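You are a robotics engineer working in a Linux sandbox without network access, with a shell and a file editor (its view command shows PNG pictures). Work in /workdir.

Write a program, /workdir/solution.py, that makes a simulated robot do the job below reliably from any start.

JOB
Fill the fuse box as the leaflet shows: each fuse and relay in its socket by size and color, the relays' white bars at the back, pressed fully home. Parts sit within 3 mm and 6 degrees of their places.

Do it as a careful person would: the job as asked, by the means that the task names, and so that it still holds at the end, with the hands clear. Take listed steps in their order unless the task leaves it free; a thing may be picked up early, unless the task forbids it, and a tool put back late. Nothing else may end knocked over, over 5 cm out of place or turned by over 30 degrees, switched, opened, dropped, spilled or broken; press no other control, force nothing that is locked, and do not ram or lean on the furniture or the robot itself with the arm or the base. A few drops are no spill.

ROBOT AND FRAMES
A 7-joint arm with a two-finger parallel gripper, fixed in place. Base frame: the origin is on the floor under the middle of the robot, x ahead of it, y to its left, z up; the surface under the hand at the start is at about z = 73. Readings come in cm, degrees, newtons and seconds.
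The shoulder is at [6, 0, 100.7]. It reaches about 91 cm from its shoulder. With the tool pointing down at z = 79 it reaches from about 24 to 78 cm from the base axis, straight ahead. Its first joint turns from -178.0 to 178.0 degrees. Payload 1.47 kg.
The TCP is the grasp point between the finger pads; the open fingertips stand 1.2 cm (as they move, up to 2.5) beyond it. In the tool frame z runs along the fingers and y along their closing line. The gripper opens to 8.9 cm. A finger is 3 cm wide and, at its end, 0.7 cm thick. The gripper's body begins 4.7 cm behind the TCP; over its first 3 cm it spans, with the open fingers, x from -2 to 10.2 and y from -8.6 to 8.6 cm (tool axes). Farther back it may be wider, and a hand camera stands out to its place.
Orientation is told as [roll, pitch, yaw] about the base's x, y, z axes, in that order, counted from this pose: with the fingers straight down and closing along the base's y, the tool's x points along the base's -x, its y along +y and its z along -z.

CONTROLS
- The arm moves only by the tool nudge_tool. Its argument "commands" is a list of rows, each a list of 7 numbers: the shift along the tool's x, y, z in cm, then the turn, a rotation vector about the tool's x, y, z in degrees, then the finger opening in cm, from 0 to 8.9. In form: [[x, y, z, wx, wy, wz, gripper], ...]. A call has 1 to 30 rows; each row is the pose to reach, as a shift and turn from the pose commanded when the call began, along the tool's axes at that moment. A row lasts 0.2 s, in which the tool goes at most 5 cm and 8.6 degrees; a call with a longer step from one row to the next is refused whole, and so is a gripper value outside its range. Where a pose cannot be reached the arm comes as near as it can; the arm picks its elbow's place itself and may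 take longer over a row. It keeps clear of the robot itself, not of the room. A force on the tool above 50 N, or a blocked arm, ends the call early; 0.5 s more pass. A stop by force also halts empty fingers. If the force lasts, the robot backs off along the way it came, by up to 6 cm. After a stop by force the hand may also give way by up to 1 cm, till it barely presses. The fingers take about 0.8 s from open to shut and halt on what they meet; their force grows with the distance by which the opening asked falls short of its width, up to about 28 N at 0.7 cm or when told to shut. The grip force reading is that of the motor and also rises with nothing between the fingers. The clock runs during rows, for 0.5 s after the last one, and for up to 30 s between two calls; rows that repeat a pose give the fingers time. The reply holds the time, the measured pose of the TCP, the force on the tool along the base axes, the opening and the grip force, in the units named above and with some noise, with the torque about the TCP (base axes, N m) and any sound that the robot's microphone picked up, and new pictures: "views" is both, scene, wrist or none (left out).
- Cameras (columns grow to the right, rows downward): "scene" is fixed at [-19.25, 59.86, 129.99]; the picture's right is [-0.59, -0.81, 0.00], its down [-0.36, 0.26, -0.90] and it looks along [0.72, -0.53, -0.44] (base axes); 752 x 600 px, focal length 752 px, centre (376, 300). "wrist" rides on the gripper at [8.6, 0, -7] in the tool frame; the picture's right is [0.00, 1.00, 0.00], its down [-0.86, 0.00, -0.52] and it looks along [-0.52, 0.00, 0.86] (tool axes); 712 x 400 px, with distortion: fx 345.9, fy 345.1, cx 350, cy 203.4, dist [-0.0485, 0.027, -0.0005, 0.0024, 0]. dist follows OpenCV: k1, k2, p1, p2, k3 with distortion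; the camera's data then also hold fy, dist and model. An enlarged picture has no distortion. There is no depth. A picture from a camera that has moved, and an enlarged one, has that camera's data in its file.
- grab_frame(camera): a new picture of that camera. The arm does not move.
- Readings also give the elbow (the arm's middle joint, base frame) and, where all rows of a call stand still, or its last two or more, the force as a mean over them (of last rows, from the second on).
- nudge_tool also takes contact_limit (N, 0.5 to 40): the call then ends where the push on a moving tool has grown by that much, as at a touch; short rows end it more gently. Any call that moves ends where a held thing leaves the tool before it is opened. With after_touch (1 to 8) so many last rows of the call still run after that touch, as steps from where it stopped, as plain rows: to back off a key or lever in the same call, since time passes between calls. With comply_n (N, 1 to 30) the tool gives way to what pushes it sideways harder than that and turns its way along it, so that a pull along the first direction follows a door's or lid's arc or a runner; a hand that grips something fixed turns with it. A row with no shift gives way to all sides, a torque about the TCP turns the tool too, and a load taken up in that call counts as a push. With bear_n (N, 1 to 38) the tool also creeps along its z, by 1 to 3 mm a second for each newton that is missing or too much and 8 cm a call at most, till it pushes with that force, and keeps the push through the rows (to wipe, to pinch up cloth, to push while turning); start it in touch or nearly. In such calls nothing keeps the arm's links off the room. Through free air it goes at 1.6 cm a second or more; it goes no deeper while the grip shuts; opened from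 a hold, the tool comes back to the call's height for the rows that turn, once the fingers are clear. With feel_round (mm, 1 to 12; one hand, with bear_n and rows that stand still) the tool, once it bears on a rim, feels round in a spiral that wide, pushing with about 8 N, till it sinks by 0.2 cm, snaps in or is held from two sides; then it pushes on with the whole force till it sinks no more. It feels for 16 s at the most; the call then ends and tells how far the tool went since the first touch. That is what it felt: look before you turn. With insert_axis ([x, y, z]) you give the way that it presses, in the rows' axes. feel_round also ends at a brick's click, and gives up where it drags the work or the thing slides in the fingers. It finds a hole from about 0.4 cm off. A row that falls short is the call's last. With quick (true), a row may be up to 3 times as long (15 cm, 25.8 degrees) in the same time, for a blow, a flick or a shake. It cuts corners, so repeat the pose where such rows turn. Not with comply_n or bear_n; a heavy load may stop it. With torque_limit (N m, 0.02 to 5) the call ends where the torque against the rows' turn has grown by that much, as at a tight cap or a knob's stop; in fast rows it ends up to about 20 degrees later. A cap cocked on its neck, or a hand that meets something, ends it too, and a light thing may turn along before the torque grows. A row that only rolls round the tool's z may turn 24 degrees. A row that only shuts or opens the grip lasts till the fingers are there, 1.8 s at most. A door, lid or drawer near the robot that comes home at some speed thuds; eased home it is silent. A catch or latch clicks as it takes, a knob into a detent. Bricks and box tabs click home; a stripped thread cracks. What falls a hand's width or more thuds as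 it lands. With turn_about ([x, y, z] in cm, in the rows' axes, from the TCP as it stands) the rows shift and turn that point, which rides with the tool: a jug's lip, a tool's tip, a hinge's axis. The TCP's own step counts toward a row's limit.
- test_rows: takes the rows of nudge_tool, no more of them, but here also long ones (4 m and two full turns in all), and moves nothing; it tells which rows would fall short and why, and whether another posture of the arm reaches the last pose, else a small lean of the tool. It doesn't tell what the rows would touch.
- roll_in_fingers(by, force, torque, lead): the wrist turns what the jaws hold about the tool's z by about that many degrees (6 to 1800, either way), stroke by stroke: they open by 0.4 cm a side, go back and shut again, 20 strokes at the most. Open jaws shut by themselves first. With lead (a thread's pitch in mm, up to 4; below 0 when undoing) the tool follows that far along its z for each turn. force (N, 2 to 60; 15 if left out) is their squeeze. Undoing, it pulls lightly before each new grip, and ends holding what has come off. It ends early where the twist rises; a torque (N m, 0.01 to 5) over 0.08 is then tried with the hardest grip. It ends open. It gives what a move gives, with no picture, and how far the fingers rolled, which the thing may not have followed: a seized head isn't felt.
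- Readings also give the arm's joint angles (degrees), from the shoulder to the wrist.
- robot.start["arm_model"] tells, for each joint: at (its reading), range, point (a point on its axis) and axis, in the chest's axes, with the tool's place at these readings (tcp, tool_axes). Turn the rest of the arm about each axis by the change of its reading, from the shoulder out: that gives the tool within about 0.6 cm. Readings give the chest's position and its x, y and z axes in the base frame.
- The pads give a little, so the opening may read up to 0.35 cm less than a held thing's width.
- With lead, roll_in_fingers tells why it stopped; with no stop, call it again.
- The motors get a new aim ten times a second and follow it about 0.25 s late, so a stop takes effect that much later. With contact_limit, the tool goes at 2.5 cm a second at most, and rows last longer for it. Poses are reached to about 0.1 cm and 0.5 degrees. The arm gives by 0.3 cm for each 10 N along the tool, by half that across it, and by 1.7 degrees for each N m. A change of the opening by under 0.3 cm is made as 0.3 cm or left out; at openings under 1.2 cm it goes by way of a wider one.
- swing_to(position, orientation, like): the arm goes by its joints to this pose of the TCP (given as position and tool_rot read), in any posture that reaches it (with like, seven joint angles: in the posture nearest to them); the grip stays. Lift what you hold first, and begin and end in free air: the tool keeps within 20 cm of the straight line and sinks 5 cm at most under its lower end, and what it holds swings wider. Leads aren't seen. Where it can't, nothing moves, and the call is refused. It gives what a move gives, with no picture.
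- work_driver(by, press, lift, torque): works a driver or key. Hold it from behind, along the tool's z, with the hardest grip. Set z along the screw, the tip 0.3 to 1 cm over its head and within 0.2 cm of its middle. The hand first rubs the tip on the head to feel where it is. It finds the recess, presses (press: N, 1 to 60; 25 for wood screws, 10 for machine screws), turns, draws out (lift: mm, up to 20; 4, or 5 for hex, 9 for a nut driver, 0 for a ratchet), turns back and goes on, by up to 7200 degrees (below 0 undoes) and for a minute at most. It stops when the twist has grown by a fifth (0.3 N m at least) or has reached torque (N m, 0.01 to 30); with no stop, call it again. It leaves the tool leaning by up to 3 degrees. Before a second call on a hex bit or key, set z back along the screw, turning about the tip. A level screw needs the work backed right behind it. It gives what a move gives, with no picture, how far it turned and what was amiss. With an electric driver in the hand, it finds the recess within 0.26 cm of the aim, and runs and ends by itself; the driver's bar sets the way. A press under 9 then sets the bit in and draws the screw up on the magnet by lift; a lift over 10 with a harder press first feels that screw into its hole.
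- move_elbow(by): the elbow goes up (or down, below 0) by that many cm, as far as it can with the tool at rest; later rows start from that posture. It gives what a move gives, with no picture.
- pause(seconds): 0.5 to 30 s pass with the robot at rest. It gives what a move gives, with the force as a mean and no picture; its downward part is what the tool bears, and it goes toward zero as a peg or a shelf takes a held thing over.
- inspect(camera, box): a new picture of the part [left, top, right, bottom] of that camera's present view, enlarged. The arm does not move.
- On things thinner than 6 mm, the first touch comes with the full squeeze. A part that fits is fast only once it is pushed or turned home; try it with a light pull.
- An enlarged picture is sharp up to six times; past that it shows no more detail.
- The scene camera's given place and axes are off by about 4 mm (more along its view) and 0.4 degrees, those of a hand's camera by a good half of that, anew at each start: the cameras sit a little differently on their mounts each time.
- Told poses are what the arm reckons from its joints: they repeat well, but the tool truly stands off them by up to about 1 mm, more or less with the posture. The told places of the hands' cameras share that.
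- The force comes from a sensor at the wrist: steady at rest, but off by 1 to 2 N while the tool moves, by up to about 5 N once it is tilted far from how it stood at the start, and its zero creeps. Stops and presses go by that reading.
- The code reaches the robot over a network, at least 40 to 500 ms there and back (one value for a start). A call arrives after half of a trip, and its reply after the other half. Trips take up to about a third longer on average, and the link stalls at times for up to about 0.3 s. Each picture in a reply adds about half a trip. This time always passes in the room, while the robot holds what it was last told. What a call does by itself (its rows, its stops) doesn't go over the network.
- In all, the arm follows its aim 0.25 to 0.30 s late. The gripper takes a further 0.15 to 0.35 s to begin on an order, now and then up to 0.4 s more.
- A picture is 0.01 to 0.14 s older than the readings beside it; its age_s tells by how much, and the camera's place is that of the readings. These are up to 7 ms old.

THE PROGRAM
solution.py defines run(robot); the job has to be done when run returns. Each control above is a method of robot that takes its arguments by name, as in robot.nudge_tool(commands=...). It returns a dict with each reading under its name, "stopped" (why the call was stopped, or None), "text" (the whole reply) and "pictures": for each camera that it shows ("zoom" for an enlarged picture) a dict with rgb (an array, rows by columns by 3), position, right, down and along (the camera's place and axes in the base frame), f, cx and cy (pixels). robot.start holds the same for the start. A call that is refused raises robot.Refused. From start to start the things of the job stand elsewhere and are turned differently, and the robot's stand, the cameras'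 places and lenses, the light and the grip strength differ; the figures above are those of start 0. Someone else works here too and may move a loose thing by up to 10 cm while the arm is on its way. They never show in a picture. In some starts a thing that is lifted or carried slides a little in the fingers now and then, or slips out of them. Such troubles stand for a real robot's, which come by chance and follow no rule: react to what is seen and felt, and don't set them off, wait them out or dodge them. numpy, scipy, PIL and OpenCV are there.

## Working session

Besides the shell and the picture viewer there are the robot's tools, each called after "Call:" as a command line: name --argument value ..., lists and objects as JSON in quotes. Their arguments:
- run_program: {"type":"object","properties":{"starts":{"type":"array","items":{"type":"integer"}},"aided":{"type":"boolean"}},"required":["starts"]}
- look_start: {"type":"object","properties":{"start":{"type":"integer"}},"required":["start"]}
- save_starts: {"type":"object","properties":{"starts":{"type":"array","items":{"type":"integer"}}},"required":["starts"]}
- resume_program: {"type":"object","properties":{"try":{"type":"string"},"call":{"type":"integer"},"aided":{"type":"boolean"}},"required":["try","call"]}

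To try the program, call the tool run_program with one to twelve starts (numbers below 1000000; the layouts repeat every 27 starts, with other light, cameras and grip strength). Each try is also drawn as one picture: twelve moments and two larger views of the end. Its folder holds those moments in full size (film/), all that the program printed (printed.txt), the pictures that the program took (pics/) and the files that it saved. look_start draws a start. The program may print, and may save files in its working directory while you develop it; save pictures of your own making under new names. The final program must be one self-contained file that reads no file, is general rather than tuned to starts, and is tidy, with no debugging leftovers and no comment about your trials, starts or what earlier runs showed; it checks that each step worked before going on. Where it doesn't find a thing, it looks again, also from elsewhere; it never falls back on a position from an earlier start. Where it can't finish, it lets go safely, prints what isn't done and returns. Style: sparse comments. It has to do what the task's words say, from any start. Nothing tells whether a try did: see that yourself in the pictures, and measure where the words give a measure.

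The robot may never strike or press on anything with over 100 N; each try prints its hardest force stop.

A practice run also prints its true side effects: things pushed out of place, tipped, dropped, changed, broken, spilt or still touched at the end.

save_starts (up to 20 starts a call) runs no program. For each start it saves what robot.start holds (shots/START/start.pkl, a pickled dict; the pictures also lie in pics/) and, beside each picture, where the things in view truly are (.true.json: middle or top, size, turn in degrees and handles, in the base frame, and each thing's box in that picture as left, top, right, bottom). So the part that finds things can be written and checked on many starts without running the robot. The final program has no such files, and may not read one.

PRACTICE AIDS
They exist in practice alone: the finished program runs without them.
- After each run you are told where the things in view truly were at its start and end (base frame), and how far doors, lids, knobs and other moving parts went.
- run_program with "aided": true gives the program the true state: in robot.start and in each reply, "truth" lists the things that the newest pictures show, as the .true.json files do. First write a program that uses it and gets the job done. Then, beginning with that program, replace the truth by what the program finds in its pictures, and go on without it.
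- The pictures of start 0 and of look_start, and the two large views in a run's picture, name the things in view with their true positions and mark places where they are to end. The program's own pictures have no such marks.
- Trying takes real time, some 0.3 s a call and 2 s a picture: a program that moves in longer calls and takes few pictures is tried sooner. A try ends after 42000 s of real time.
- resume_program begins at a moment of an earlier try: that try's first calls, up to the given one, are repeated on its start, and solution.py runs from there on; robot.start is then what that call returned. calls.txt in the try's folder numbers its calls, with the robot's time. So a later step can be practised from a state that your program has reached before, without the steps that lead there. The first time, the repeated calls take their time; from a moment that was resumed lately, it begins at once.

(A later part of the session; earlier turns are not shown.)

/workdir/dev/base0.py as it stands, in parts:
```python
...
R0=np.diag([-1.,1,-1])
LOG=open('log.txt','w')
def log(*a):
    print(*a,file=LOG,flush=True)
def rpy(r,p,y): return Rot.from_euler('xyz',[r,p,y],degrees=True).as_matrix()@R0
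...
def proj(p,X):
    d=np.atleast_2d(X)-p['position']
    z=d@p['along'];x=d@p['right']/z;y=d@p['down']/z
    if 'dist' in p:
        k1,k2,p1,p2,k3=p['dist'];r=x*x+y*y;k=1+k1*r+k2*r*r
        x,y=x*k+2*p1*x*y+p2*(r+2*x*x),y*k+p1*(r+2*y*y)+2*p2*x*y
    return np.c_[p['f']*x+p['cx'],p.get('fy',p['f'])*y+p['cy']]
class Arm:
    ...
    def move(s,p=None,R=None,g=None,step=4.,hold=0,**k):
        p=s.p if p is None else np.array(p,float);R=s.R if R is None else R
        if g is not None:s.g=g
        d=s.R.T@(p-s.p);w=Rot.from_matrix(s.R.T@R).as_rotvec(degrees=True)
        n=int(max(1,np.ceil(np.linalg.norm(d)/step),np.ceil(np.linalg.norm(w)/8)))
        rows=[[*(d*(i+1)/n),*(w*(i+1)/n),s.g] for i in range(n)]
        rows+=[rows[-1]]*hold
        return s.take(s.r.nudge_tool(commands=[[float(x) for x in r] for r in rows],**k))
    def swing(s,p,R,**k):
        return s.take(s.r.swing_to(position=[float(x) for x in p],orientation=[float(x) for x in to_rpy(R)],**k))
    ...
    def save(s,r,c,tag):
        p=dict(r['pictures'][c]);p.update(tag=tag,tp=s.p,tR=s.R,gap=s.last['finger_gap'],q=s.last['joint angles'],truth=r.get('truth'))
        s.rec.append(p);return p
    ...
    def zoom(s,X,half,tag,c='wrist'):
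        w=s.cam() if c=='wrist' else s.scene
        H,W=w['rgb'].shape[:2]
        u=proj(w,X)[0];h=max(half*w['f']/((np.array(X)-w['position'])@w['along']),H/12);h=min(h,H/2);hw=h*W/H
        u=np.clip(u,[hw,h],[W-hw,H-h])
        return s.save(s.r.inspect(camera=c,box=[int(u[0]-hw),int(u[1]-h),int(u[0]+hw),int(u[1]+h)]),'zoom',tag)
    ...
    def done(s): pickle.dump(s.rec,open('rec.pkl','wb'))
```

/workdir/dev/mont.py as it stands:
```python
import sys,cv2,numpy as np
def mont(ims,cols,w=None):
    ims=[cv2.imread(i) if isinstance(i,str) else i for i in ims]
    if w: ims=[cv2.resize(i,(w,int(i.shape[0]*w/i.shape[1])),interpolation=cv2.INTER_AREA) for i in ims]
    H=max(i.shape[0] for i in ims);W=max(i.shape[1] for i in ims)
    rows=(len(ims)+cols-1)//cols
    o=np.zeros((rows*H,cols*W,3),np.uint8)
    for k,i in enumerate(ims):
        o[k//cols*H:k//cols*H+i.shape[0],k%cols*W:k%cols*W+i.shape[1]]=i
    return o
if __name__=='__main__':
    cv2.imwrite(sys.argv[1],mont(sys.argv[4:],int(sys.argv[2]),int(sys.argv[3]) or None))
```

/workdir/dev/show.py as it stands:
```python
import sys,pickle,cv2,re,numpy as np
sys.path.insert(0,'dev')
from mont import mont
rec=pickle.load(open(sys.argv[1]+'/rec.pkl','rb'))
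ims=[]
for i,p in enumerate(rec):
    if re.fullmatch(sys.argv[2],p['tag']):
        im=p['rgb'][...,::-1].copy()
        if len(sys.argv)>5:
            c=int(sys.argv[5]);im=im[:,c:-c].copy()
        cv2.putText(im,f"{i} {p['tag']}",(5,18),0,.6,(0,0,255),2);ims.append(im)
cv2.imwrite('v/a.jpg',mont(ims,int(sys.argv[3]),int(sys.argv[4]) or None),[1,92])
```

View /workdir/v/b.jpg

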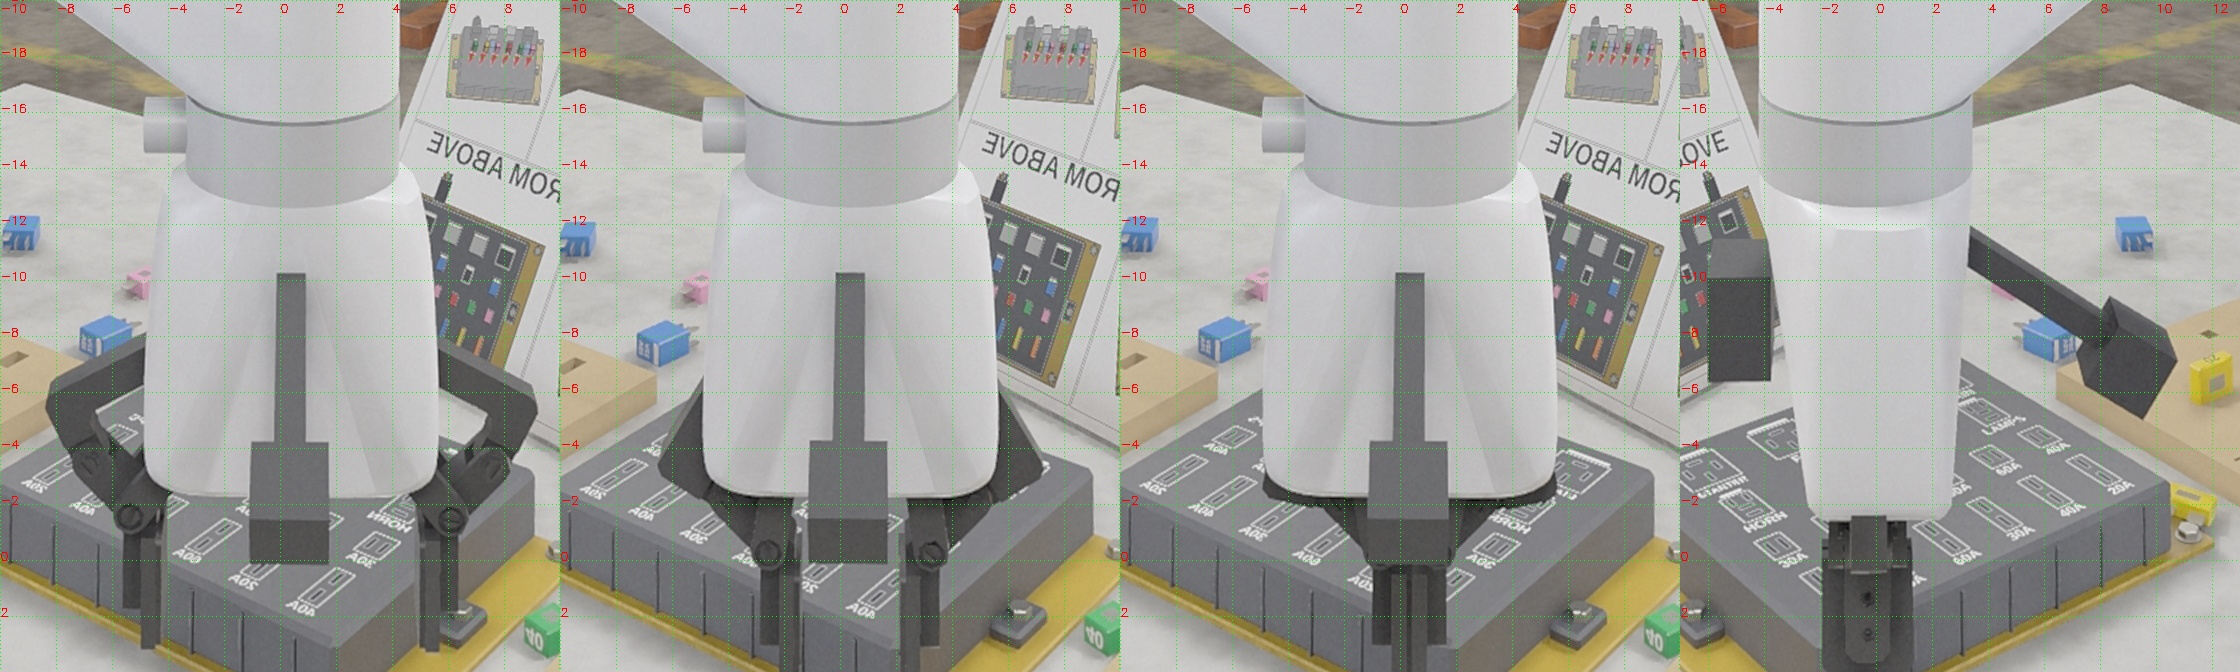

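View /workdir/v/a.jpg

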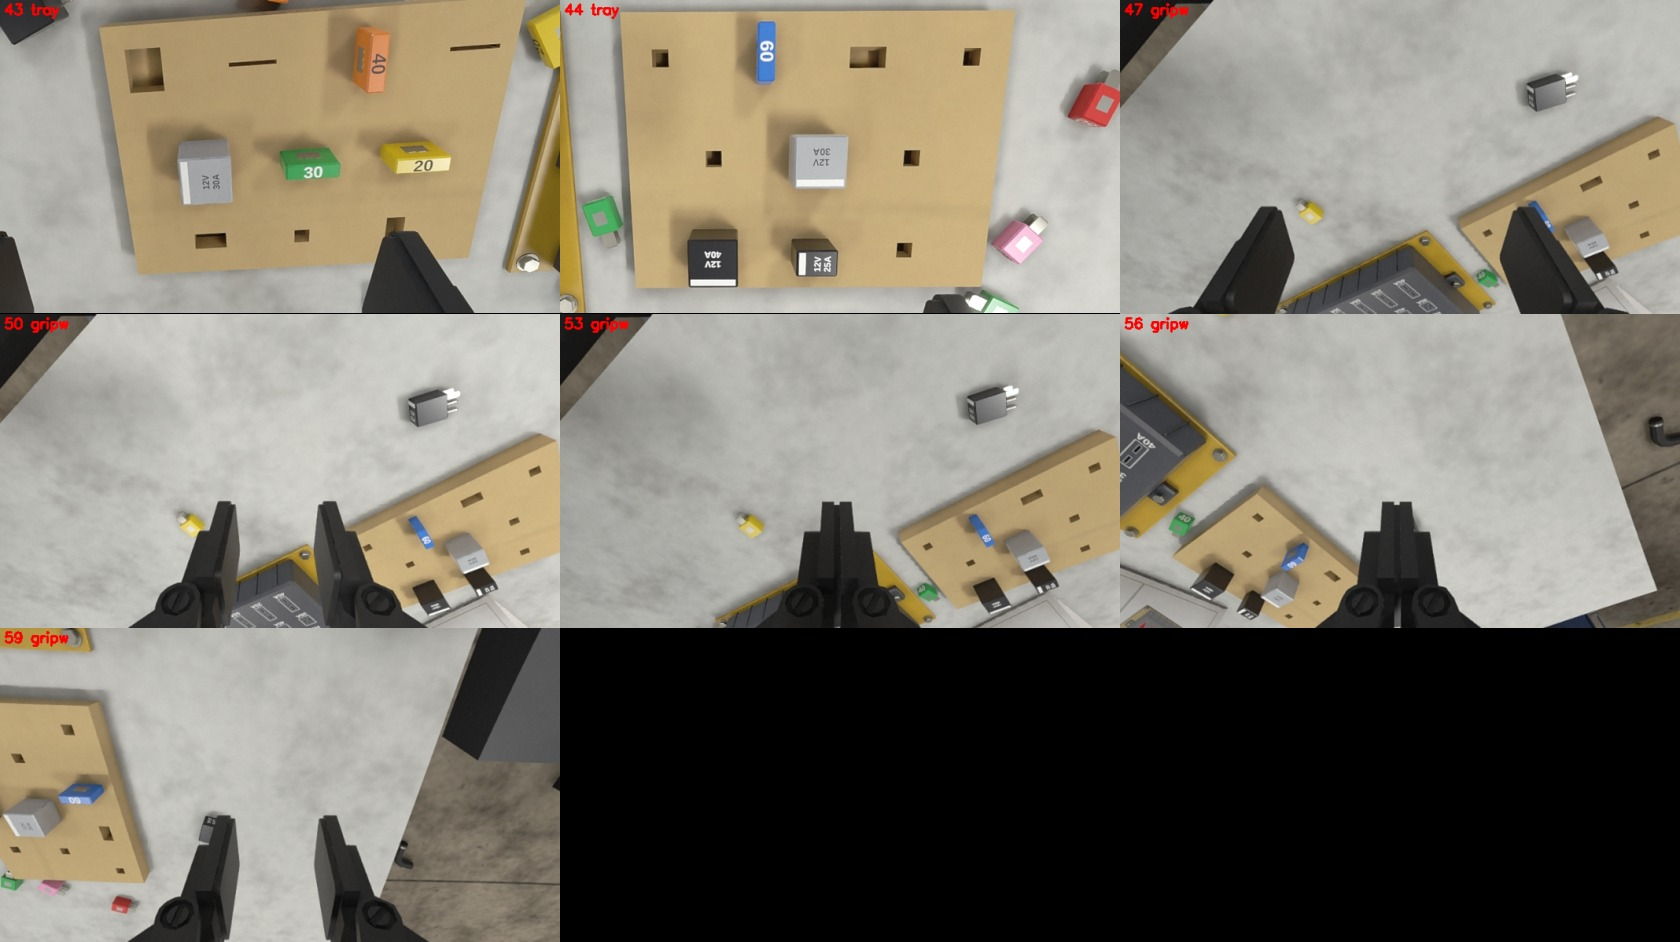

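```bash
cd /workdir; sed -i "s/^LOG=open('log.txt','w')/LOG=[]/; s/    print(\*a,file=LOG,flush=True)/    if not LOG: LOG.append(open('log.txt','w'))\n    print(*a,file=LOG[0],flush=True)/" dev/base0.py
cat > dev/cal0.py <<'E'
import pickle,cv2,sys,numpy as np
sys.path.insert(0,'dev')
from base0 import *
from scipy.optimize import least_squares
np.set_printoptions(precision=3,suppress=True,linewidth=200)
rec=pickle.load(open('runs/005_start0/rec.pkl','rb'))
P=[p for p in rec if p['tag'].startswith('boxz') or p['tag']=='boxq']
S=50
def rect(p,z=77.2,S=S):
    y,x=np.meshgrid(np.arange(14,-14,-1/S),np.arange(71,49,-1/S))
    uv=proj(p,np.c_[x.ravel(),y.ravel(),np.full(x.size,z)]).reshape(x.shape+(2,)).astype('f4')
    return cv2.remap(p['rgb'][...,::-1],uv,None,cv2.INTER_CUBIC)
def fix(p,c):
    q=dict(p);M=np.c_[p['right'],p['down'],p['along']]
    q['position']=p['position']+M@c[:3];M=M@Rot.from_rotvec(c[3:6],degrees=True).as_matrix()
    q['right'],q['down'],q['along']=M.T;q['f']=p['f']*(1+c[6]/100);q['cx']=p['cx']+c[7];q['cy']=p['cy']+c[8]
    if 'fy' in p:q['fy']=p['fy']*(1+c[6]/100)
    return q
if __name__=='__main__':
    ims=[cv2.cvtColor(rect(p),6).astype('f4') for p in P]
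    pts=cv2.goodFeaturesToTrack(ims[0],300,.05,30)[:,0].astype(int)
    pts=[q for q in pts if 150<q[0]<1250 and 100<q[1]<1000]
    obs=[]
    for j,(u,v) in enumerate(pts):
        t=ims[0][v-22:v+23,u-22:u+23]
        for i,im in enumerate(ims):
            s=im[v-52:v+53,u-52:u+53]
            if s.min()==0: continue
            m=cv2.matchTemplate(s,t,cv2.TM_CCOEFF_NORMED);_,mx,_,(a,b)=cv2.minMaxLoc(m)
            if mx<.9 or min(a,b)<1 or max(a,b)>59: continue
            da=.5*(m[b,a-1]-m[b,a+1])/(m[b,a-1]-2*mx+m[b,a+1]);db=.5*(m[b-1,a]-m[b+1,a])/(m[b-1,a]-2*mx+m[b+1,a])
            obs.append((i,j,*proj(P[i],[71-(v+b+db-30)/S,14-(u+a+da-30)/S,77.2])[0]))
    obs=np.array(obs);I=obs[:,0].astype(int);J=obs[:,1].astype(int)
    def res(c):
        X=np.zeros((len(obs),2))
        for i,p in enumerate(P):
            q=fix(p,c);m=I==i
            d=q['along']+np.outer((obs[m,2]-q['cx'])/q['f'],q['right'])+np.outer((obs[m,3]-q['cy'])/q['f'],q['down'])
            X[m]=(q['position']+d*((c[9]-q['position'][2])/d[:,2:]))[:,:2]
        mu=np.c_[np.bincount(J,X[:,0]),np.bincount(J,X[:,1])]/np.maximum(1,np.bincount(J))[:,None]
        return (X-mu[J]).ravel()
    r=least_squares(res,np.r_[np.zeros(9),77.2],loss='soft_l1',f_scale=.02);print(r.x)
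    e=r.fun.reshape(-1,2)
    for i,p in enumerate(P): print(p['tag'],(I==i).sum(),np.median(e[I==i],0),np.median(abs(e[I==i]-np.median(e[I==i],0)),0),p['position'],p['f'])
    np.save('dev/c0.npy',r.x)
    Q=[rect(fix(p,r.x),r.x[9],60).astype('f4') for p in P if p['tag']=='boxq']
    Wt=[cv2.erode((q.sum(2)>0).astype('f4'),np.ones((9,9)))[...,None] for q in Q]
    cv2.imwrite('v/top.png',sum(q*w for q,w in zip(Q,Wt))/np.maximum(1,sum(Wt)))
E
python3 dev/cal0.py
```

```text
[ 0.162  0.024 -0.088  0.04  -0.202 -0.125 -0.231  0.136  0.605 77.242]
boxz0 162 [-0.005 -0.012] [0.002 0.002] [ 58.94   0.05 100.93] 574.1
boxq 27 [ 0.004 -0.007] [0.001 0.002] [ 58.94   0.05 100.94] 1004.2
boxq 28 [ 0.005 -0.01 ] [0.003 0.001] [ 58.94   0.04 100.94] 1014.2
boxq 31 [ 0.005 -0.007] [0.001 0.002] [ 58.94   0.04 100.95] 1068.7
boxq 41 [ 0.002 -0.005] [0.001 0.002] [ 58.94   0.04 100.95] 1083.6
boxq 35 [-0.005  0.005] [0.001 0.001] [ 58.93   0.05 100.95] 1124.0
boxq 35 [-0.006  0.005] [0.001 0.001] [ 58.93   0.05 100.95] 1130.2
boxz1 158 [0.001 0.006] [0.002 0.007] [50.74 -0.07 99.22] 576.7
boxz2 141 [-0.003  0.009] [0.005 0.002] [ 53.91  -4.1  101.01] 603.0
boxz3 121 [0.008 0.006] [0.007 0.003] [ 58.14   5.35 102.42] 625.9
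boxz4 140 [-0.001 -0.003] [0.003 0.004] [56.8  -6.95 97.6 ] 525.9[ WARN:0@1.920] global loadsave.cpp:1063 imwrite_ Unsupported depth image for selected encoder is fallbacked to CV_8U.
```

View /workdir/v/top.png

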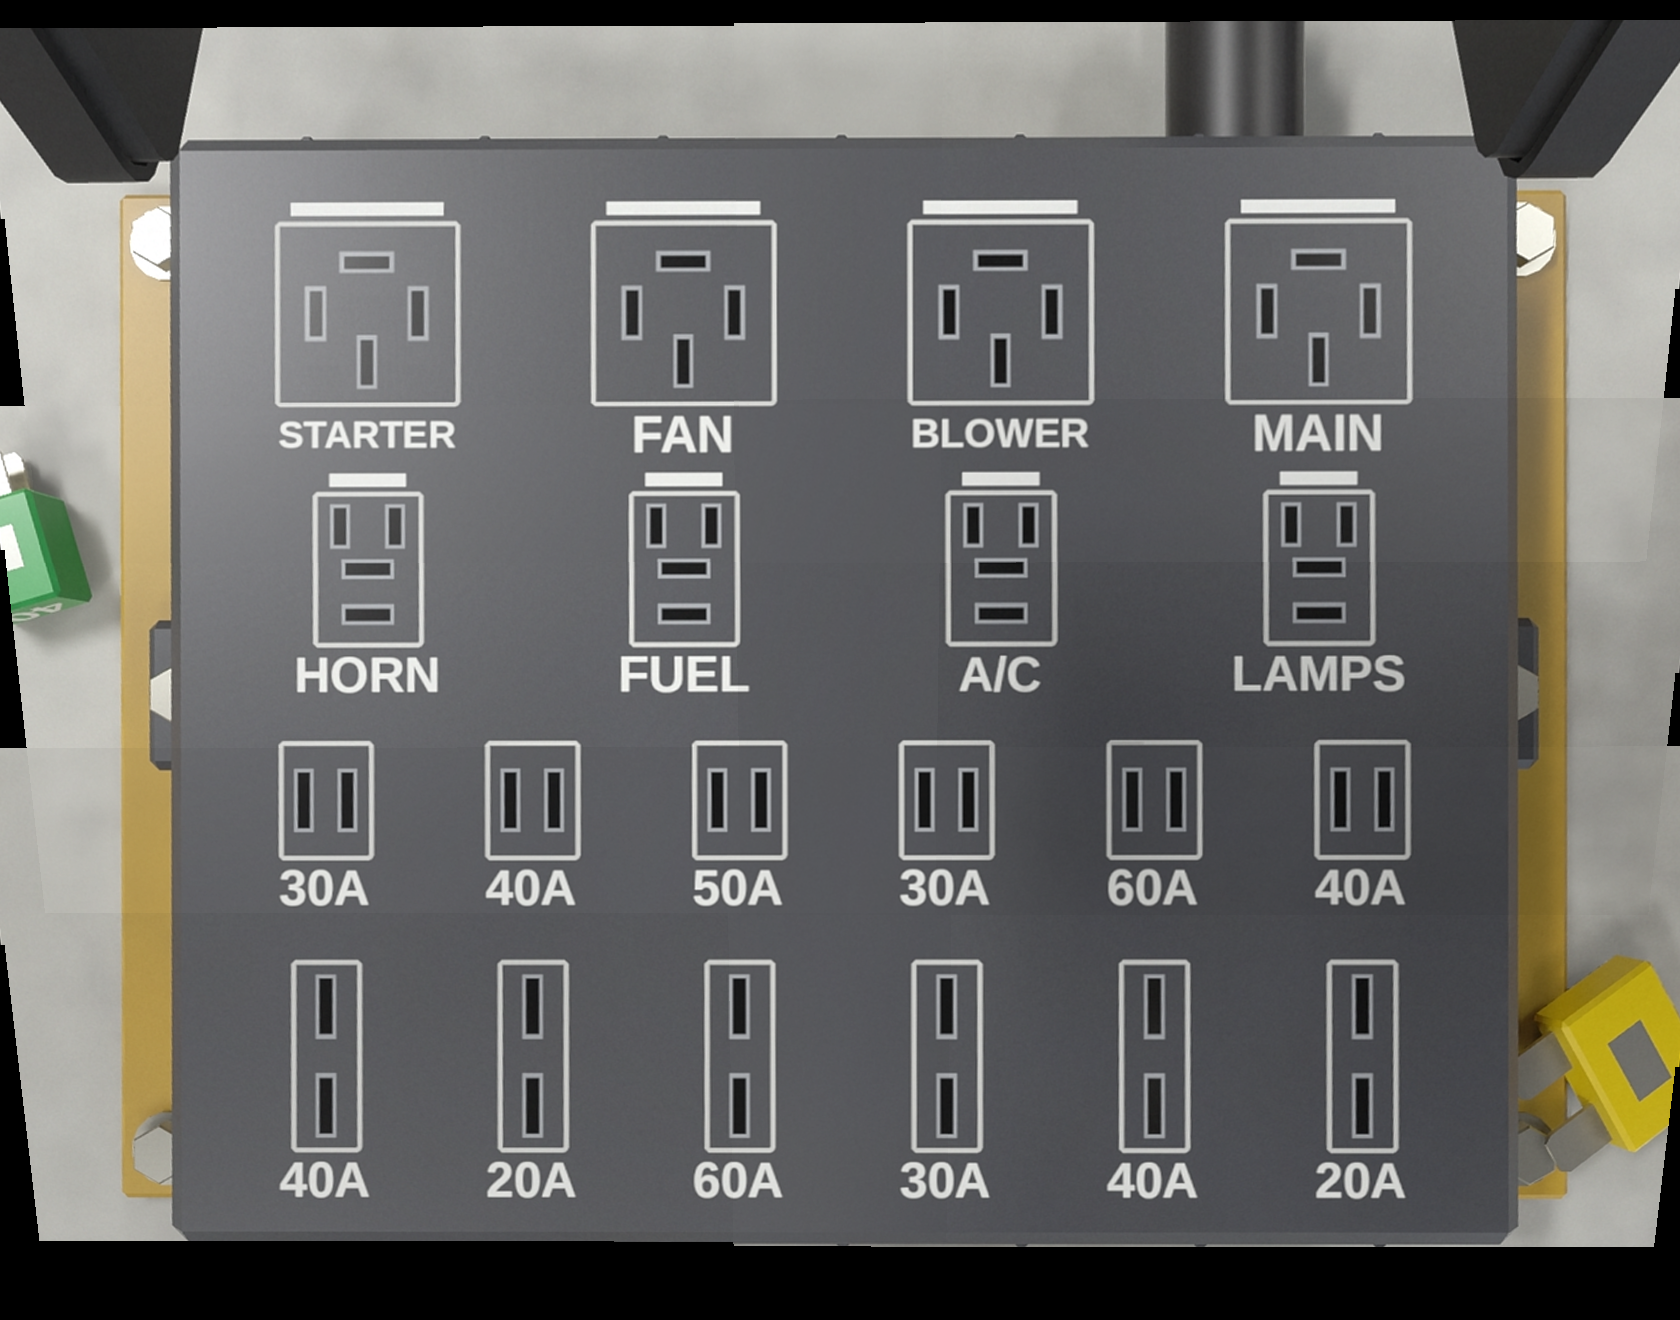

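```bash
cd /workdir
cat > dev/kin0.py <<'E'
def rodr(ax,ang):
    K=np.array([[0,-ax[2],ax[1]],[ax[2],0,-ax[0]],[-ax[1],ax[0],0]])
    return np.eye(3)+np.sin(ang)*K+(1-np.cos(ang))*K@K
class Kin:
    def __init__(s,st):
        m=st['arm_model'];s.at=np.radians(m['at']);s.lim=np.radians(m['range']);c=np.array(st['chest position'])
        s.pt=np.array(m['point'])+c;s.ax=np.array(m['axis']);s.tcp=np.array(m['tcp'])+c;s.R=rpy(*st['tool_rot'])
    def fk(s,q):
        R=np.eye(3);t=np.zeros(3);P=[];A=[]
        for i in range(7):
            P.append(R@s.pt[i]+t);A.append(R@s.ax[i]);M=rodr(s.ax[i],q[i]-s.at[i]);t=t+R@(s.pt[i]-M@s.pt[i]);R=R@M
        return R@s.tcp+t,R@s.R,np.array(P),np.array(A)
    def ik(s,p,R):
        best=None
        for j7 in(-2,0,2):
          for j5 in (-1,1):
            q=np.array([np.arctan2(p[1],p[0]-6),.5,0,1.7,j5,1.3,j7])
            for it in range(80):
                x,M,P,A=s.fk(q);e=np.r_[(p-x)/30,Rot.from_matrix(R@M.T).as_rotvec()]
                J=np.r_[np.cross(A,x-P).T/30,A.T];Ji=J.T@np.linalg.inv(J@J.T+1e-3*np.eye(6))
                z=np.zeros(7);z[2]=-.5*q[2]*(it<60);d=Ji@e+z-Ji@J@z
                q=np.clip(q+d/max(1,abs(d).max()/.4),s.lim[:,0]+.2,s.lim[:,1]-.2)
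            c=100*np.linalg.norm(e)+abs(q[2])+.1*abs(q[4])+.1*abs(q[6])
            if best is None or c<best[0]:best=(c,np.degrees(q))
        return best[1].tolist()
E
cat > dev/e2.py <<'E'
def run(robot):
    a=Arm(robot);K=Kin(robot.start)
    def go(p,R):
        q=K.ik(np.array(p,float),R);a.swing(p,R,like=q);log('go',np.round(q),a.last['joint angles'])
    def st(t):
        r=a.last;log(t,r['clock'],r['position'],r['tool_rot'],'F',r.get('mean force',r['wrist_force']),'T',r['torque'],'gap',r['finger_gap'],r['finger_force'],'j3',r['joint angles'][2],(r['stopped'] or '')[:60],[l for l in r['text'].split('\n') if l.split(':')[0] not in('clock','position','tool_rot','wrist_force','torque','finger_gap','finger_force','elbow','chest position','chest axes','joint angles','mean force',"joints allow a turn about the tool's z of") and not l.startswith('stopped in')])
    def fine(p,R):
        for i in range(2): a.move(p,R,hold=2)
    for name,X,top,R,R2,w,S,h,pin in[('large',[64.1,22.65],77.4,rpy(0,0,90),rpy(0,0,90),2.8,[65.78,7.88],2.55,1.15),('maxi',[58.5,-22.75],77.0,rpy(0,0,90),rpy(0,0,180),.9,[53.4,-8.7],2.15,1.25)]:
        go([*X,88],R);a.move(g=w+1.5,hold=4);zg=top+2.48-1.2
        fine([*X,zg],R);st('at');a.move(g=0,hold=5);st('grip');dz=a.p[2]-top
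        a.move([*X,zg+1.5],step=.3);st('lift');a.move([*X,88]);go([*S,88],R2)
        z0=77.2+h+dz;log('home z',z0)
        fine([*S,z0+pin+.3],R2);a.zoom(a.p+[0,0,-3],3.5,name)
        for off in([.25,0],[.15,0],[.08,0],[0,.25],[0,.15],[0,.08],[0,-.08],[0,-.15]):
            fine([S[0]+off[0],S[1]+off[1],z0+pin+.3],R2);st('pre %s'%off)
            a.move([S[0]+off[0],S[1]+off[1],z0+.4],step=.1,contact_limit=4);st('   in')
            a.move(a.p+[0,0,1],step=.3)
        fine([*S,z0+pin+.3],R2);st('pre')
        a.move([*S,z0+pin-.2],step=.1,hold=2);st('in')
        for i in range(12):
            a.move(a.p+[0,0,-.17],hold=2);st('push')
            if a.last['wrist_force'][2]>32: break
        a.zoom(a.p+[0,0,-3],3.5,name)
        a.move(a.p+[0,0,a.last['wrist_force'][2]*.04],hold=2);st('relax')
        a.move(g=w+.8,hold=4);st('open');a.move(a.p+[0,0,5]);a.zoom([*S,78],3.5,name)
    for yaw in(54,144,100):
        go([35,20,120],rpy(0,0,yaw));a.zoom(a.p+[0,0,8],14,'grip','scene');a.zoom(a.p+[0,0,0],5,'gripz','scene')
    a.done()
E
cat dev/base0.py dev/kin0.py dev/e2.py > solution.py
```

```text
(no output)
```

Call:
run_program --starts '[0]'

```text
start 0: the program ran to its end; ended at 187 s after 132 calls; force stops 0; side effects: none; picture: runs/006_start0/film.png
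truly, at the start (base frame, cm): black large relay middle [48.9, -42.5, 74.4], turned 113.0 degrees; grey large relay middle [58.5, -34.3, 75.5], turned 90.0 degrees; grey large relay middle [58.5, 28.5, 75.5], turned 180.0 degrees; black large relay middle [64.1, 22.7, 75.5], turned 180.0 degrees; blue small relay middle [71.8, -21.5, 73.8], turned -83.0 degrees; black small relay middle [41.8, 31.8, 73.8], turned -17.0 degrees; blue small relay middle [79.3, -37.1, 73.8], turned 56.0 degrees; black small relay middle [64.1, 28.5, 75.5], turned 90.0 degrees; pink cartridge fuse middle [78.6, -25.1, 73.6], turned 94.0 degrees; green cartridge fuse middle [68.4, 40.5, 73.6], turned 155.0 degrees; red cartridge fuse middle [55.1, 45.6, 73.6], turned 69.0 degrees; pink cartridge fuse middle [63.6, 42.2, 73.6], turned 50.0 degrees; yellow cartridge fuse middle [39.0, 4.9, 73.6], turned 91.0 degrees; green cartridge fuse middle [62.6, 15.7, 73.6], turned -74.0 degrees; orange maxi fuse middle [48.3, -30.7, 73.4], turned 165.0 degrees; yellow maxi fuse middle [58.5, -22.7, 75.3], turned -90.0 degrees
truly, at the end (base frame, cm): black large relay middle [48.9, -42.5, 74.4], turned 113.0 degrees; grey large relay middle [58.5, -34.3, 75.5], turned 90.0 degrees; grey large relay middle [58.5, 28.5, 75.5], turned 180.0 degrees; black large relay middle [65.7, 7.8, 78.9], turned -180.0 degrees; blue small relay middle [71.8, -21.5, 73.8], turned -83.0 degrees; black small relay middle [41.8, 31.8, 73.8], turned -17.0 degrees; blue small relay middle [79.3, -37.1, 73.8], turned 56.0 degrees; black small relay middle [64.1, 28.5, 75.5], turned 90.0 degrees; pink cartridge fuse middle [78.6, -25.1, 73.6], turned 94.0 degrees; green cartridge fuse middle [68.4, 40.5, 73.6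], turned 155.0 degrees; red cartridge fuse middle [55.1, 45.6, 73.6], turned 69.0 degrees; pink cartridge fuse middle [63.6, 42.2, 73.6], turned 50.0 degrees; yellow cartridge fuse middle [39.0, 4.9, 73.6], turned 91.0 degrees; green cartridge fuse middle [62.6, 15.7, 73.6], turned -74.0 degrees; orange maxi fuse middle [48.3, -30.7, 73.4], turned 165.0 degrees; yellow maxi fuse middle [53.7, -7.0, 77.6], turned -3.0 degrees
```

```bash
cd /workdir; d=$(ls -d runs/*|tail -1); echo $d; cut -c1-250 $d/log.txt | sed 's/: the force on the tool.*\[\]//; s/, / /g; s/ \[\]//'
```

```text
runs/006_start0
go [ 21.  34.  -0.  84.  -0.  62. 111.] [22.1 34.7 -1.1 83.2 0.7 62.4 111.0]
at 11.1 [64.12 22.69 78.67] [-0.2 -0.4 90.4] F [-0.02 0.06 0.0] T [-0.03 -0.02 -0.01] gap 4.32 0.0 j3 -1.1 
grip 13.5 [64.12 22.69 78.67] [-0.2 -0.4 90.4] F [-0.05 0.09 0.02] T [-0.03 -0.02 0.0] gap 2.79 27.9 j3 -1.1 
lift 15.3 [64.07 22.65 80.2] [-0.2 -0.4 90.4] F [-0.1 0.2 -0.3] T [-0.04 -0.01 -0.01] gap 2.79 27.7 j3 -1.2 
go [ 8. 30. -0. 90. -0. 59. 98.] [7.7 30.2 -0.4 90.2 0.5 59.6 97.2]
home z 81.02
pre [0.25 0] 22.9 [66.03 7.82 82.43] [-0.2 -0.2 90.0] F [0.03 0.14 -0.34] T [-0.03 0.02 -0.01] gap 2.79 28.0 j3 -0.6 
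   in 24.7 [66.09 7.87 82.18] [-0.1 -0.2 90.0] F [0.0 0.0 0.5] T [0.0 0.02 0.0] gap 2.79 27.5 j3 -0.6 stopped in row 6
pre [0.15 0] 28.6 [65.91 7.87 82.47] [0.1 0.2 90.0] F [-0.04 0.15 -0.23] T [-0.05 0.01 0.0] gap 2.79 28.3 j3 -0.8 
   in 30.4 [65.97 7.89 82.18] [0.1 0.2 90.0] F [-0.1 0.3 0.5] T [-0.01 -0.01 0.0] gap 2.79 27.9 j3 -0.9 stopped in row 7
pre [0.08 0] 34.3 [65.87 7.88 82.45] [0.1 0.2 90.0] F [-0.05 0.06 -0.38] T [0.01 0.0 0.0] gap 2.79 27.8 j3 -0.9 
   in 36.2 [65.92 7.9 82.16] [0.1 0.2 90.0] F [0.1 0.2 0.6] T [-0.02 0.02 -0.01] gap 2.79 28.1 j3 -1.0 stopped in row 7
pre [0 0.25] 40.0 [65.83 8.06 82.48] [0.2 -0.5 90.0] F [0.0 0.02 -0.28] T [0.0 -0.04 -0.01] gap 2.79 28.5 j3 -0.7 
   in 42.2 [65.81 8.1 82.17] [0.0 -0.4 90.0] F [-0.6 0.4 0.8] T [-0.08 -0.05 0.0] gap 2.79 28.5 j3 -0.8 stopped in row 8
pre [0 0.15] 46.0 [65.83 8.06 82.48] [0.0 0.2 89.9] F [0.08 0.11 -0.33] T [-0.05 -0.04 0.0] gap 2.79 27.6 j3 -1.2 
   in 48.1 [65.79 8.04 82.18] [0.0 0.2 89.9] F [0.4 0.0 0.3] T [-0.01 0.06 -0.01] gap 2.79 28.1 j3 -1.3 stopped in row 7
pre [0 0.08] 52.1 [65.81 7.96 82.43] [-0.3 -0.2 89.9] F [0.06 0.1 -0.22] T [-0.02 0.04 0.0] gap 2.79 27.7 j3 -1.2 
   in 54.0 [65.78 8.0 82.18] [-0.3 -0.2 89.9] F [0.1 0.4 0.4] T [-0.06 0.02 -0.01] gap 2.79 27.8 j3 -1.2 stopped in row 7
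pre [0 -0.08] 57.8 [65.8 7.8 82.48] [0.0 0.2 89.9] F [0.08 0.2 -0.38] T [-0.02 0.04 0.0] gap 2.79 27.8 j3 -1.5 
   in 59.8 [65.77 7.79 82.09] [0.0 0.2 89.9] F [-0.8 0.1 0.1] T [-0.03 -0.01 0.0] gap 2.79 27.7 j3 -1.5 stopped in row 7
pre [0 -0.15] 63.7 [65.78 7.77 82.42] [-0.1 0.2 90.0] F [0.31 -0.01 -0.39] T [-0.05 0.03 0.0] gap 2.79 28.3 j3 -1.6 
   in 65.7 [65.79 7.7 82.17] [-0.1 0.1 90.2] F [0.2 0.2 0.4] T [-0.01 0.03 0.0] gap 2.79 28.1 j3 -1.5 stopped in row 7
pre 69.5 [65.76 7.9 82.44] [-0.1 0.1 90.1] F [0.18 -0.05 -0.39] T [-0.01 0.05 0.0] gap 2.79 28.1 j3 -1.6 
in 71.5 [65.8 7.88 82.13] [-0.1 0.1 90.1] F [-0.74 -0.22 2.03] T [0.02 0.06 0.0] gap 2.79 28.0 j3 -1.6 
push 72.7 [65.8 7.88 82.12] [-0.1 0.0 90.2] F [-2.29 -0.45 5.6] T [0.02 0.08 0.0] gap 2.79 28.3 j3 -1.6 
push 73.9 [65.8 7.88 82.12] [-0.1 0.0 90.2] F [-3.8 -0.6 8.44] T [-0.05 0.19 0.01] gap 2.79 27.4 j3 -1.6 
push 75.1 [65.8 7.88 82.12] [-0.1 0.0 90.2] F [-4.89 -0.77 10.43] T [-0.02 0.23 0.0] gap 2.79 28.2 j3 -1.6 
push 76.4 [65.8 7.88 82.12] [-0.1 0.0 90.2] F [-6.53 -0.98 13.45] T [0.02 0.23 0.01] gap 2.79 27.9 j3 -1.6 
push 77.6 [65.8 7.87 82.12] [0.0 0.0 90.2] F [-8.39 -1.23 16.69] T [-0.07 0.36 0.02] gap 2.79 28.4 j3 -1.6 
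push 78.8 [65.8 7.87 82.12] [0.0 0.0 90.2] F [-9.35 -1.38 18.39] T [-0.02 0.37 0.02] gap 2.79 28.2 j3 -1.6 
push 80.1 [65.8 7.87 82.12] [0.0 0.0 90.2] F [-11.01 -1.58 21.46] T [0.01 0.45 0.02] gap 2.79 27.9 j3 -1.6 
push 81.3 [65.8 7.87 82.12] [0.0 0.0 90.2] F [-12.82 -1.82 24.67] T [-0.02 0.55 0.03] gap 2.79 27.8 j3 -1.6 
push 82.5 [65.81 7.87 82.12] [0.0 0.0 90.2] F [-13.67 -1.9 26.28] T [-0.03 0.52 0.02] gap 2.79 28.4 j3 -1.6 
push 83.7 [65.81 7.86 82.11] [0.1 0.0 90.2] F [-15.49 -2.15 29.38] T [-0.02 0.63 0.03] gap 2.79 27.9 j3 -1.6 
push 84.9 [65.81 7.86 82.11] [0.0 0.0 90.2] F [-17.22 -2.38 32.36] T [-0.04 0.61 0.03] gap 2.79 28.3 j3 -1.6 
relax 86.2 [65.8 7.86 82.11] [0.0 0.0 90.2] F [-5.82 -0.96 12.32] T [0.0 0.26 0.02] gap 2.79 28.0 j3 -1.7 
open 89.1 [65.79 7.89 82.13] [0.1 0.2 90.1] F [0.12 -0.19 0.0] T [-0.01 0.04 0.0] gap 3.6 0.1 j3 -1.8 
go [-23.  24.   0.  99.  -0.  56.  67.] [-22.0 24.2 -1.6 99.7 0.9 55.9 66.1]
at 98.1 [58.5 -22.71 78.25] [0.3 0.3 90.4] F [0.17 0.0 -0.02] T [0.03 0.03 0.0] gap 2.41 0.1 j3 -2.1 
grip 100.5 [58.54 -22.71 78.29] [0.3 0.3 90.4] F [0.15 -0.03 -0.04] T [-0.01 0.02 0.0] gap 0.92 28.4 j3 -2.1 
lift 102.1 [58.51 -22.78 79.8] [0.3 0.3 90.4] F [0.2 0.2 -0.5] T [-0.03 0.03 -0.01] gap 0.88 28.1 j3 -2.3 
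go [-10.   8.  -0. 122.   0.  50. -10.] [-12.5 8.4 2.1 122.0 -0.5 49.7 -10.0]
home z 80.64000000000001
pre [0.25 0] 110.9 [53.58 -8.7 82.16] [-0.1 0.1 180.0] F [0.19 -0.03 0.14] T [0.01 0.07 -0.01] gap 0.88 27.8 j3 2.0 
   in 112.8 [53.68 -8.73 81.87] [-0.1 0.1 180.0] F [0.3 0.1 0.0] T [-0.01 0.05 0.0] gap 0.88 27.9 j3 2.0 stopped in row 7
pre [0.15 0] 116.7 [53.57 -8.71 82.21] [-0.1 0.1 180.0] F [0.21 -0.04 0.12] T [0.02 0.03 0.0] gap 0.88 27.9 j3 2.0 
   in 118.6 [53.58 -8.7 81.88] [-0.1 0.1 180.0] F [-0.2 -0.2 0.4] T [0.02 -0.02 0.0] gap 0.88 28.2 j3 2.0 stopped in row 7
pre [0.08 0] 122.4 [53.59 -8.68 82.22] [-0.1 0.1 180.0] F [0.28 0.03 0.08] T [0.02 0.03 0.0] gap 0.88 27.5 j3 1.9 
   in 124.6 [53.57 -8.72 81.87] [-0.1 0.1 180.0] F [0.6 -0.1 0.5] T [0.02 0.06 0.0] gap 0.88 27.9 j3 1.9 stopped in row 8
pre [0 0.25] 128.4 [53.47 -8.46 82.2] [0.0 -0.6 180.0] F [0.17 0.05 0.08] T [-0.02 0.03 0.0] gap 0.88 28.0 j3 1.9 
   in 130.7 [53.49 -8.52 81.68] [0.1 -0.1 180.0] F [2.7 -1.2 0.2] T [-0.11 -0.1 0.01] gap 0.88 27.7 j3 1.8 stopped in row 9
pre [0 0.15] 134.6 [53.45 -8.56 82.18] [0.0 -0.4 180.0] F [0.26 0.1 0.11] T [-0.03 0.06 0.0] gap 0.88 28.0 j3 1.8 
   in 136.9 [53.51 -8.52 81.69] [0.0 -0.3 180.0] F [1.6 0.0 0.3] T [0.02 -0.03 -0.01] gap 0.88 27.9 j3 1.8 stopped in row 9
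pre [0 0.08] 140.8 [53.4 -8.69 82.17] [-0.1 0.3 180.0] F [0.32 0.04 0.09] T [-0.05 0.04 0.0] gap 0.88 28.1 j3 1.8 
   in 142.8 [53.45 -8.68 81.87] [-0.1 0.3 180.0] F [0.3 0.2 0.7] T [-0.03 0.06 0.0] gap 0.88 28.1 j3 1.8 stopped in row 7
pre [0 -0.08] 146.6 [53.38 -8.83 82.14] [-0.1 0.2 180.0] F [0.38 0.11 0.2] T [-0.06 0.03 0.0] gap 0.88 27.7 j3 1.7 
   in 148.5 [53.41 -8.85 81.88] [-0.1 0.2 180.0] F [0.2 -0.1 0.7] T [0.01 0.04 -0.01] gap 0.88 27.5 j3 1.7 stopped in row 6
pre [0 -0.15] 152.4 [53.39 -8.85 82.23] [0.3 -0.1 180.0] F [0.33 0.04 0.09] T [0.0 0.05 0.0] gap 0.88 27.8 j3 1.5 
   in 154.4 [53.42 -8.85 81.84] [0.3 -0.1 180.0] F [0.5 0.0 0.3] T [-0.01 0.07 0.0] gap 0.88 27.9 j3 1.5 stopped in row 7
pre 158.3 [53.43 -8.69 82.23] [0.3 -0.1 180.0] F [0.34 0.04 0.07] T [0.0 0.04 0.0] gap 0.88 27.9 j3 1.6 
in 160.5 [53.43 -8.68 81.86] [0.3 0.2 -180.0] F [1.19 0.43 3.37] T [-0.02 -0.05 0.0] gap 0.88 27.6 j3 1.6 
push 161.7 [53.53 -8.7 81.86] [0.3 0.2 -180.0] F [-1.2 0.64 7.32] T [0.03 0.0 0.0] gap 0.88 27.6 j3 1.6 
push 162.9 [53.53 -8.7 81.86] [0.3 0.2 -180.0] F [-2.64 1.03 10.81] T [0.02 0.06 0.01] gap 0.88 27.9 j3 1.6 
push 164.1 [53.53 -8.7 81.86] [0.3 0.2 -180.0] F [-3.73 1.23 13.01] T [0.03 0.07 0.01] gap 0.88 27.6 j3 1.6 
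push 165.3 [53.6 -8.74 81.85] [0.3 0.2 -180.0] F [-4.27 1.26 16.17] T [0.02 0.11 0.02] gap 0.88 27.3 j3 1.5 
push 166.6 [53.63 -8.73 81.86] [0.4 0.3 -180.0] F [-4.54 0.99 19.13] T [-0.01 0.32 0.02] gap 0.88 27.7 j3 1.5 
push 167.8 [53.74 -8.74 81.84] [0.4 0.3 -180.0] F [-5.15 1.05 21.05] T [-0.05 0.15 0.01] gap 0.88 28.2 j3 1.5 
push 169.0 [53.77 -8.75 81.84] [0.4 0.5 -179.9] F [-5.31 1.54 23.87] T [0.03 0.41 0.04] gap 0.88 28.2 j3 1.5 
push 170.2 [53.77 -8.75 81.83] [0.4 0.7 -180.0] F [-6.4 1.26 27.0] T [0.06 0.01 0.04] gap 0.88 28.1 j3 1.5 
push 171.4 [53.78 -8.76 81.83] [0.4 0.8 -180.0] F [-7.91 1.48 29.28] T [0.07 0.13 0.01] gap 0.88 27.8 j3 1.5 
push 172.6 [53.78 -8.76 81.82] [0.4 0.8 -180.0] F [-10.05 1.82 33.24] T [0.05 0.16 0.02] gap 0.88 27.7 j3 1.5 
relax 173.9 [53.73 -8.75 81.82] [0.4 0.8 180.0] F [2.38 -0.31 8.37] T [-0.04 -0.18 0.0] gap 0.88 27.5 j3 1.5 
open 176.3 [53.71 -8.74 81.83] [0.4 0.8 180.0] F [0.28 0.04 0.07] T [0.01 0.02 -0.01] gap 1.67 0.0 j3 1.5 
go [ 35. -19.  -0.  97.  -0. 102. 161.] [31.3 -18.7 2.6 97.0 0.7 101.6 160.0]
go [ 35. -19.   0.  97.  -0. 102.  71.] [33.3 -18.6 1.0 96.9 0.2 101.6 70.0]
go [ 35. -19.  -0.  97.  -0. 102. 115.] [31.0 -18.6 2.7 96.9 0.8 101.6 113.9]
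```

```bash
cd /workdir; python3 dev/show.py runs/006_start0 'large|maxi' 3 500; cp v/a.jpg v/b.jpg;  python3 dev/show.py runs/006_start0 'grip|gripz' 3 560
```

```text
(no output)
```

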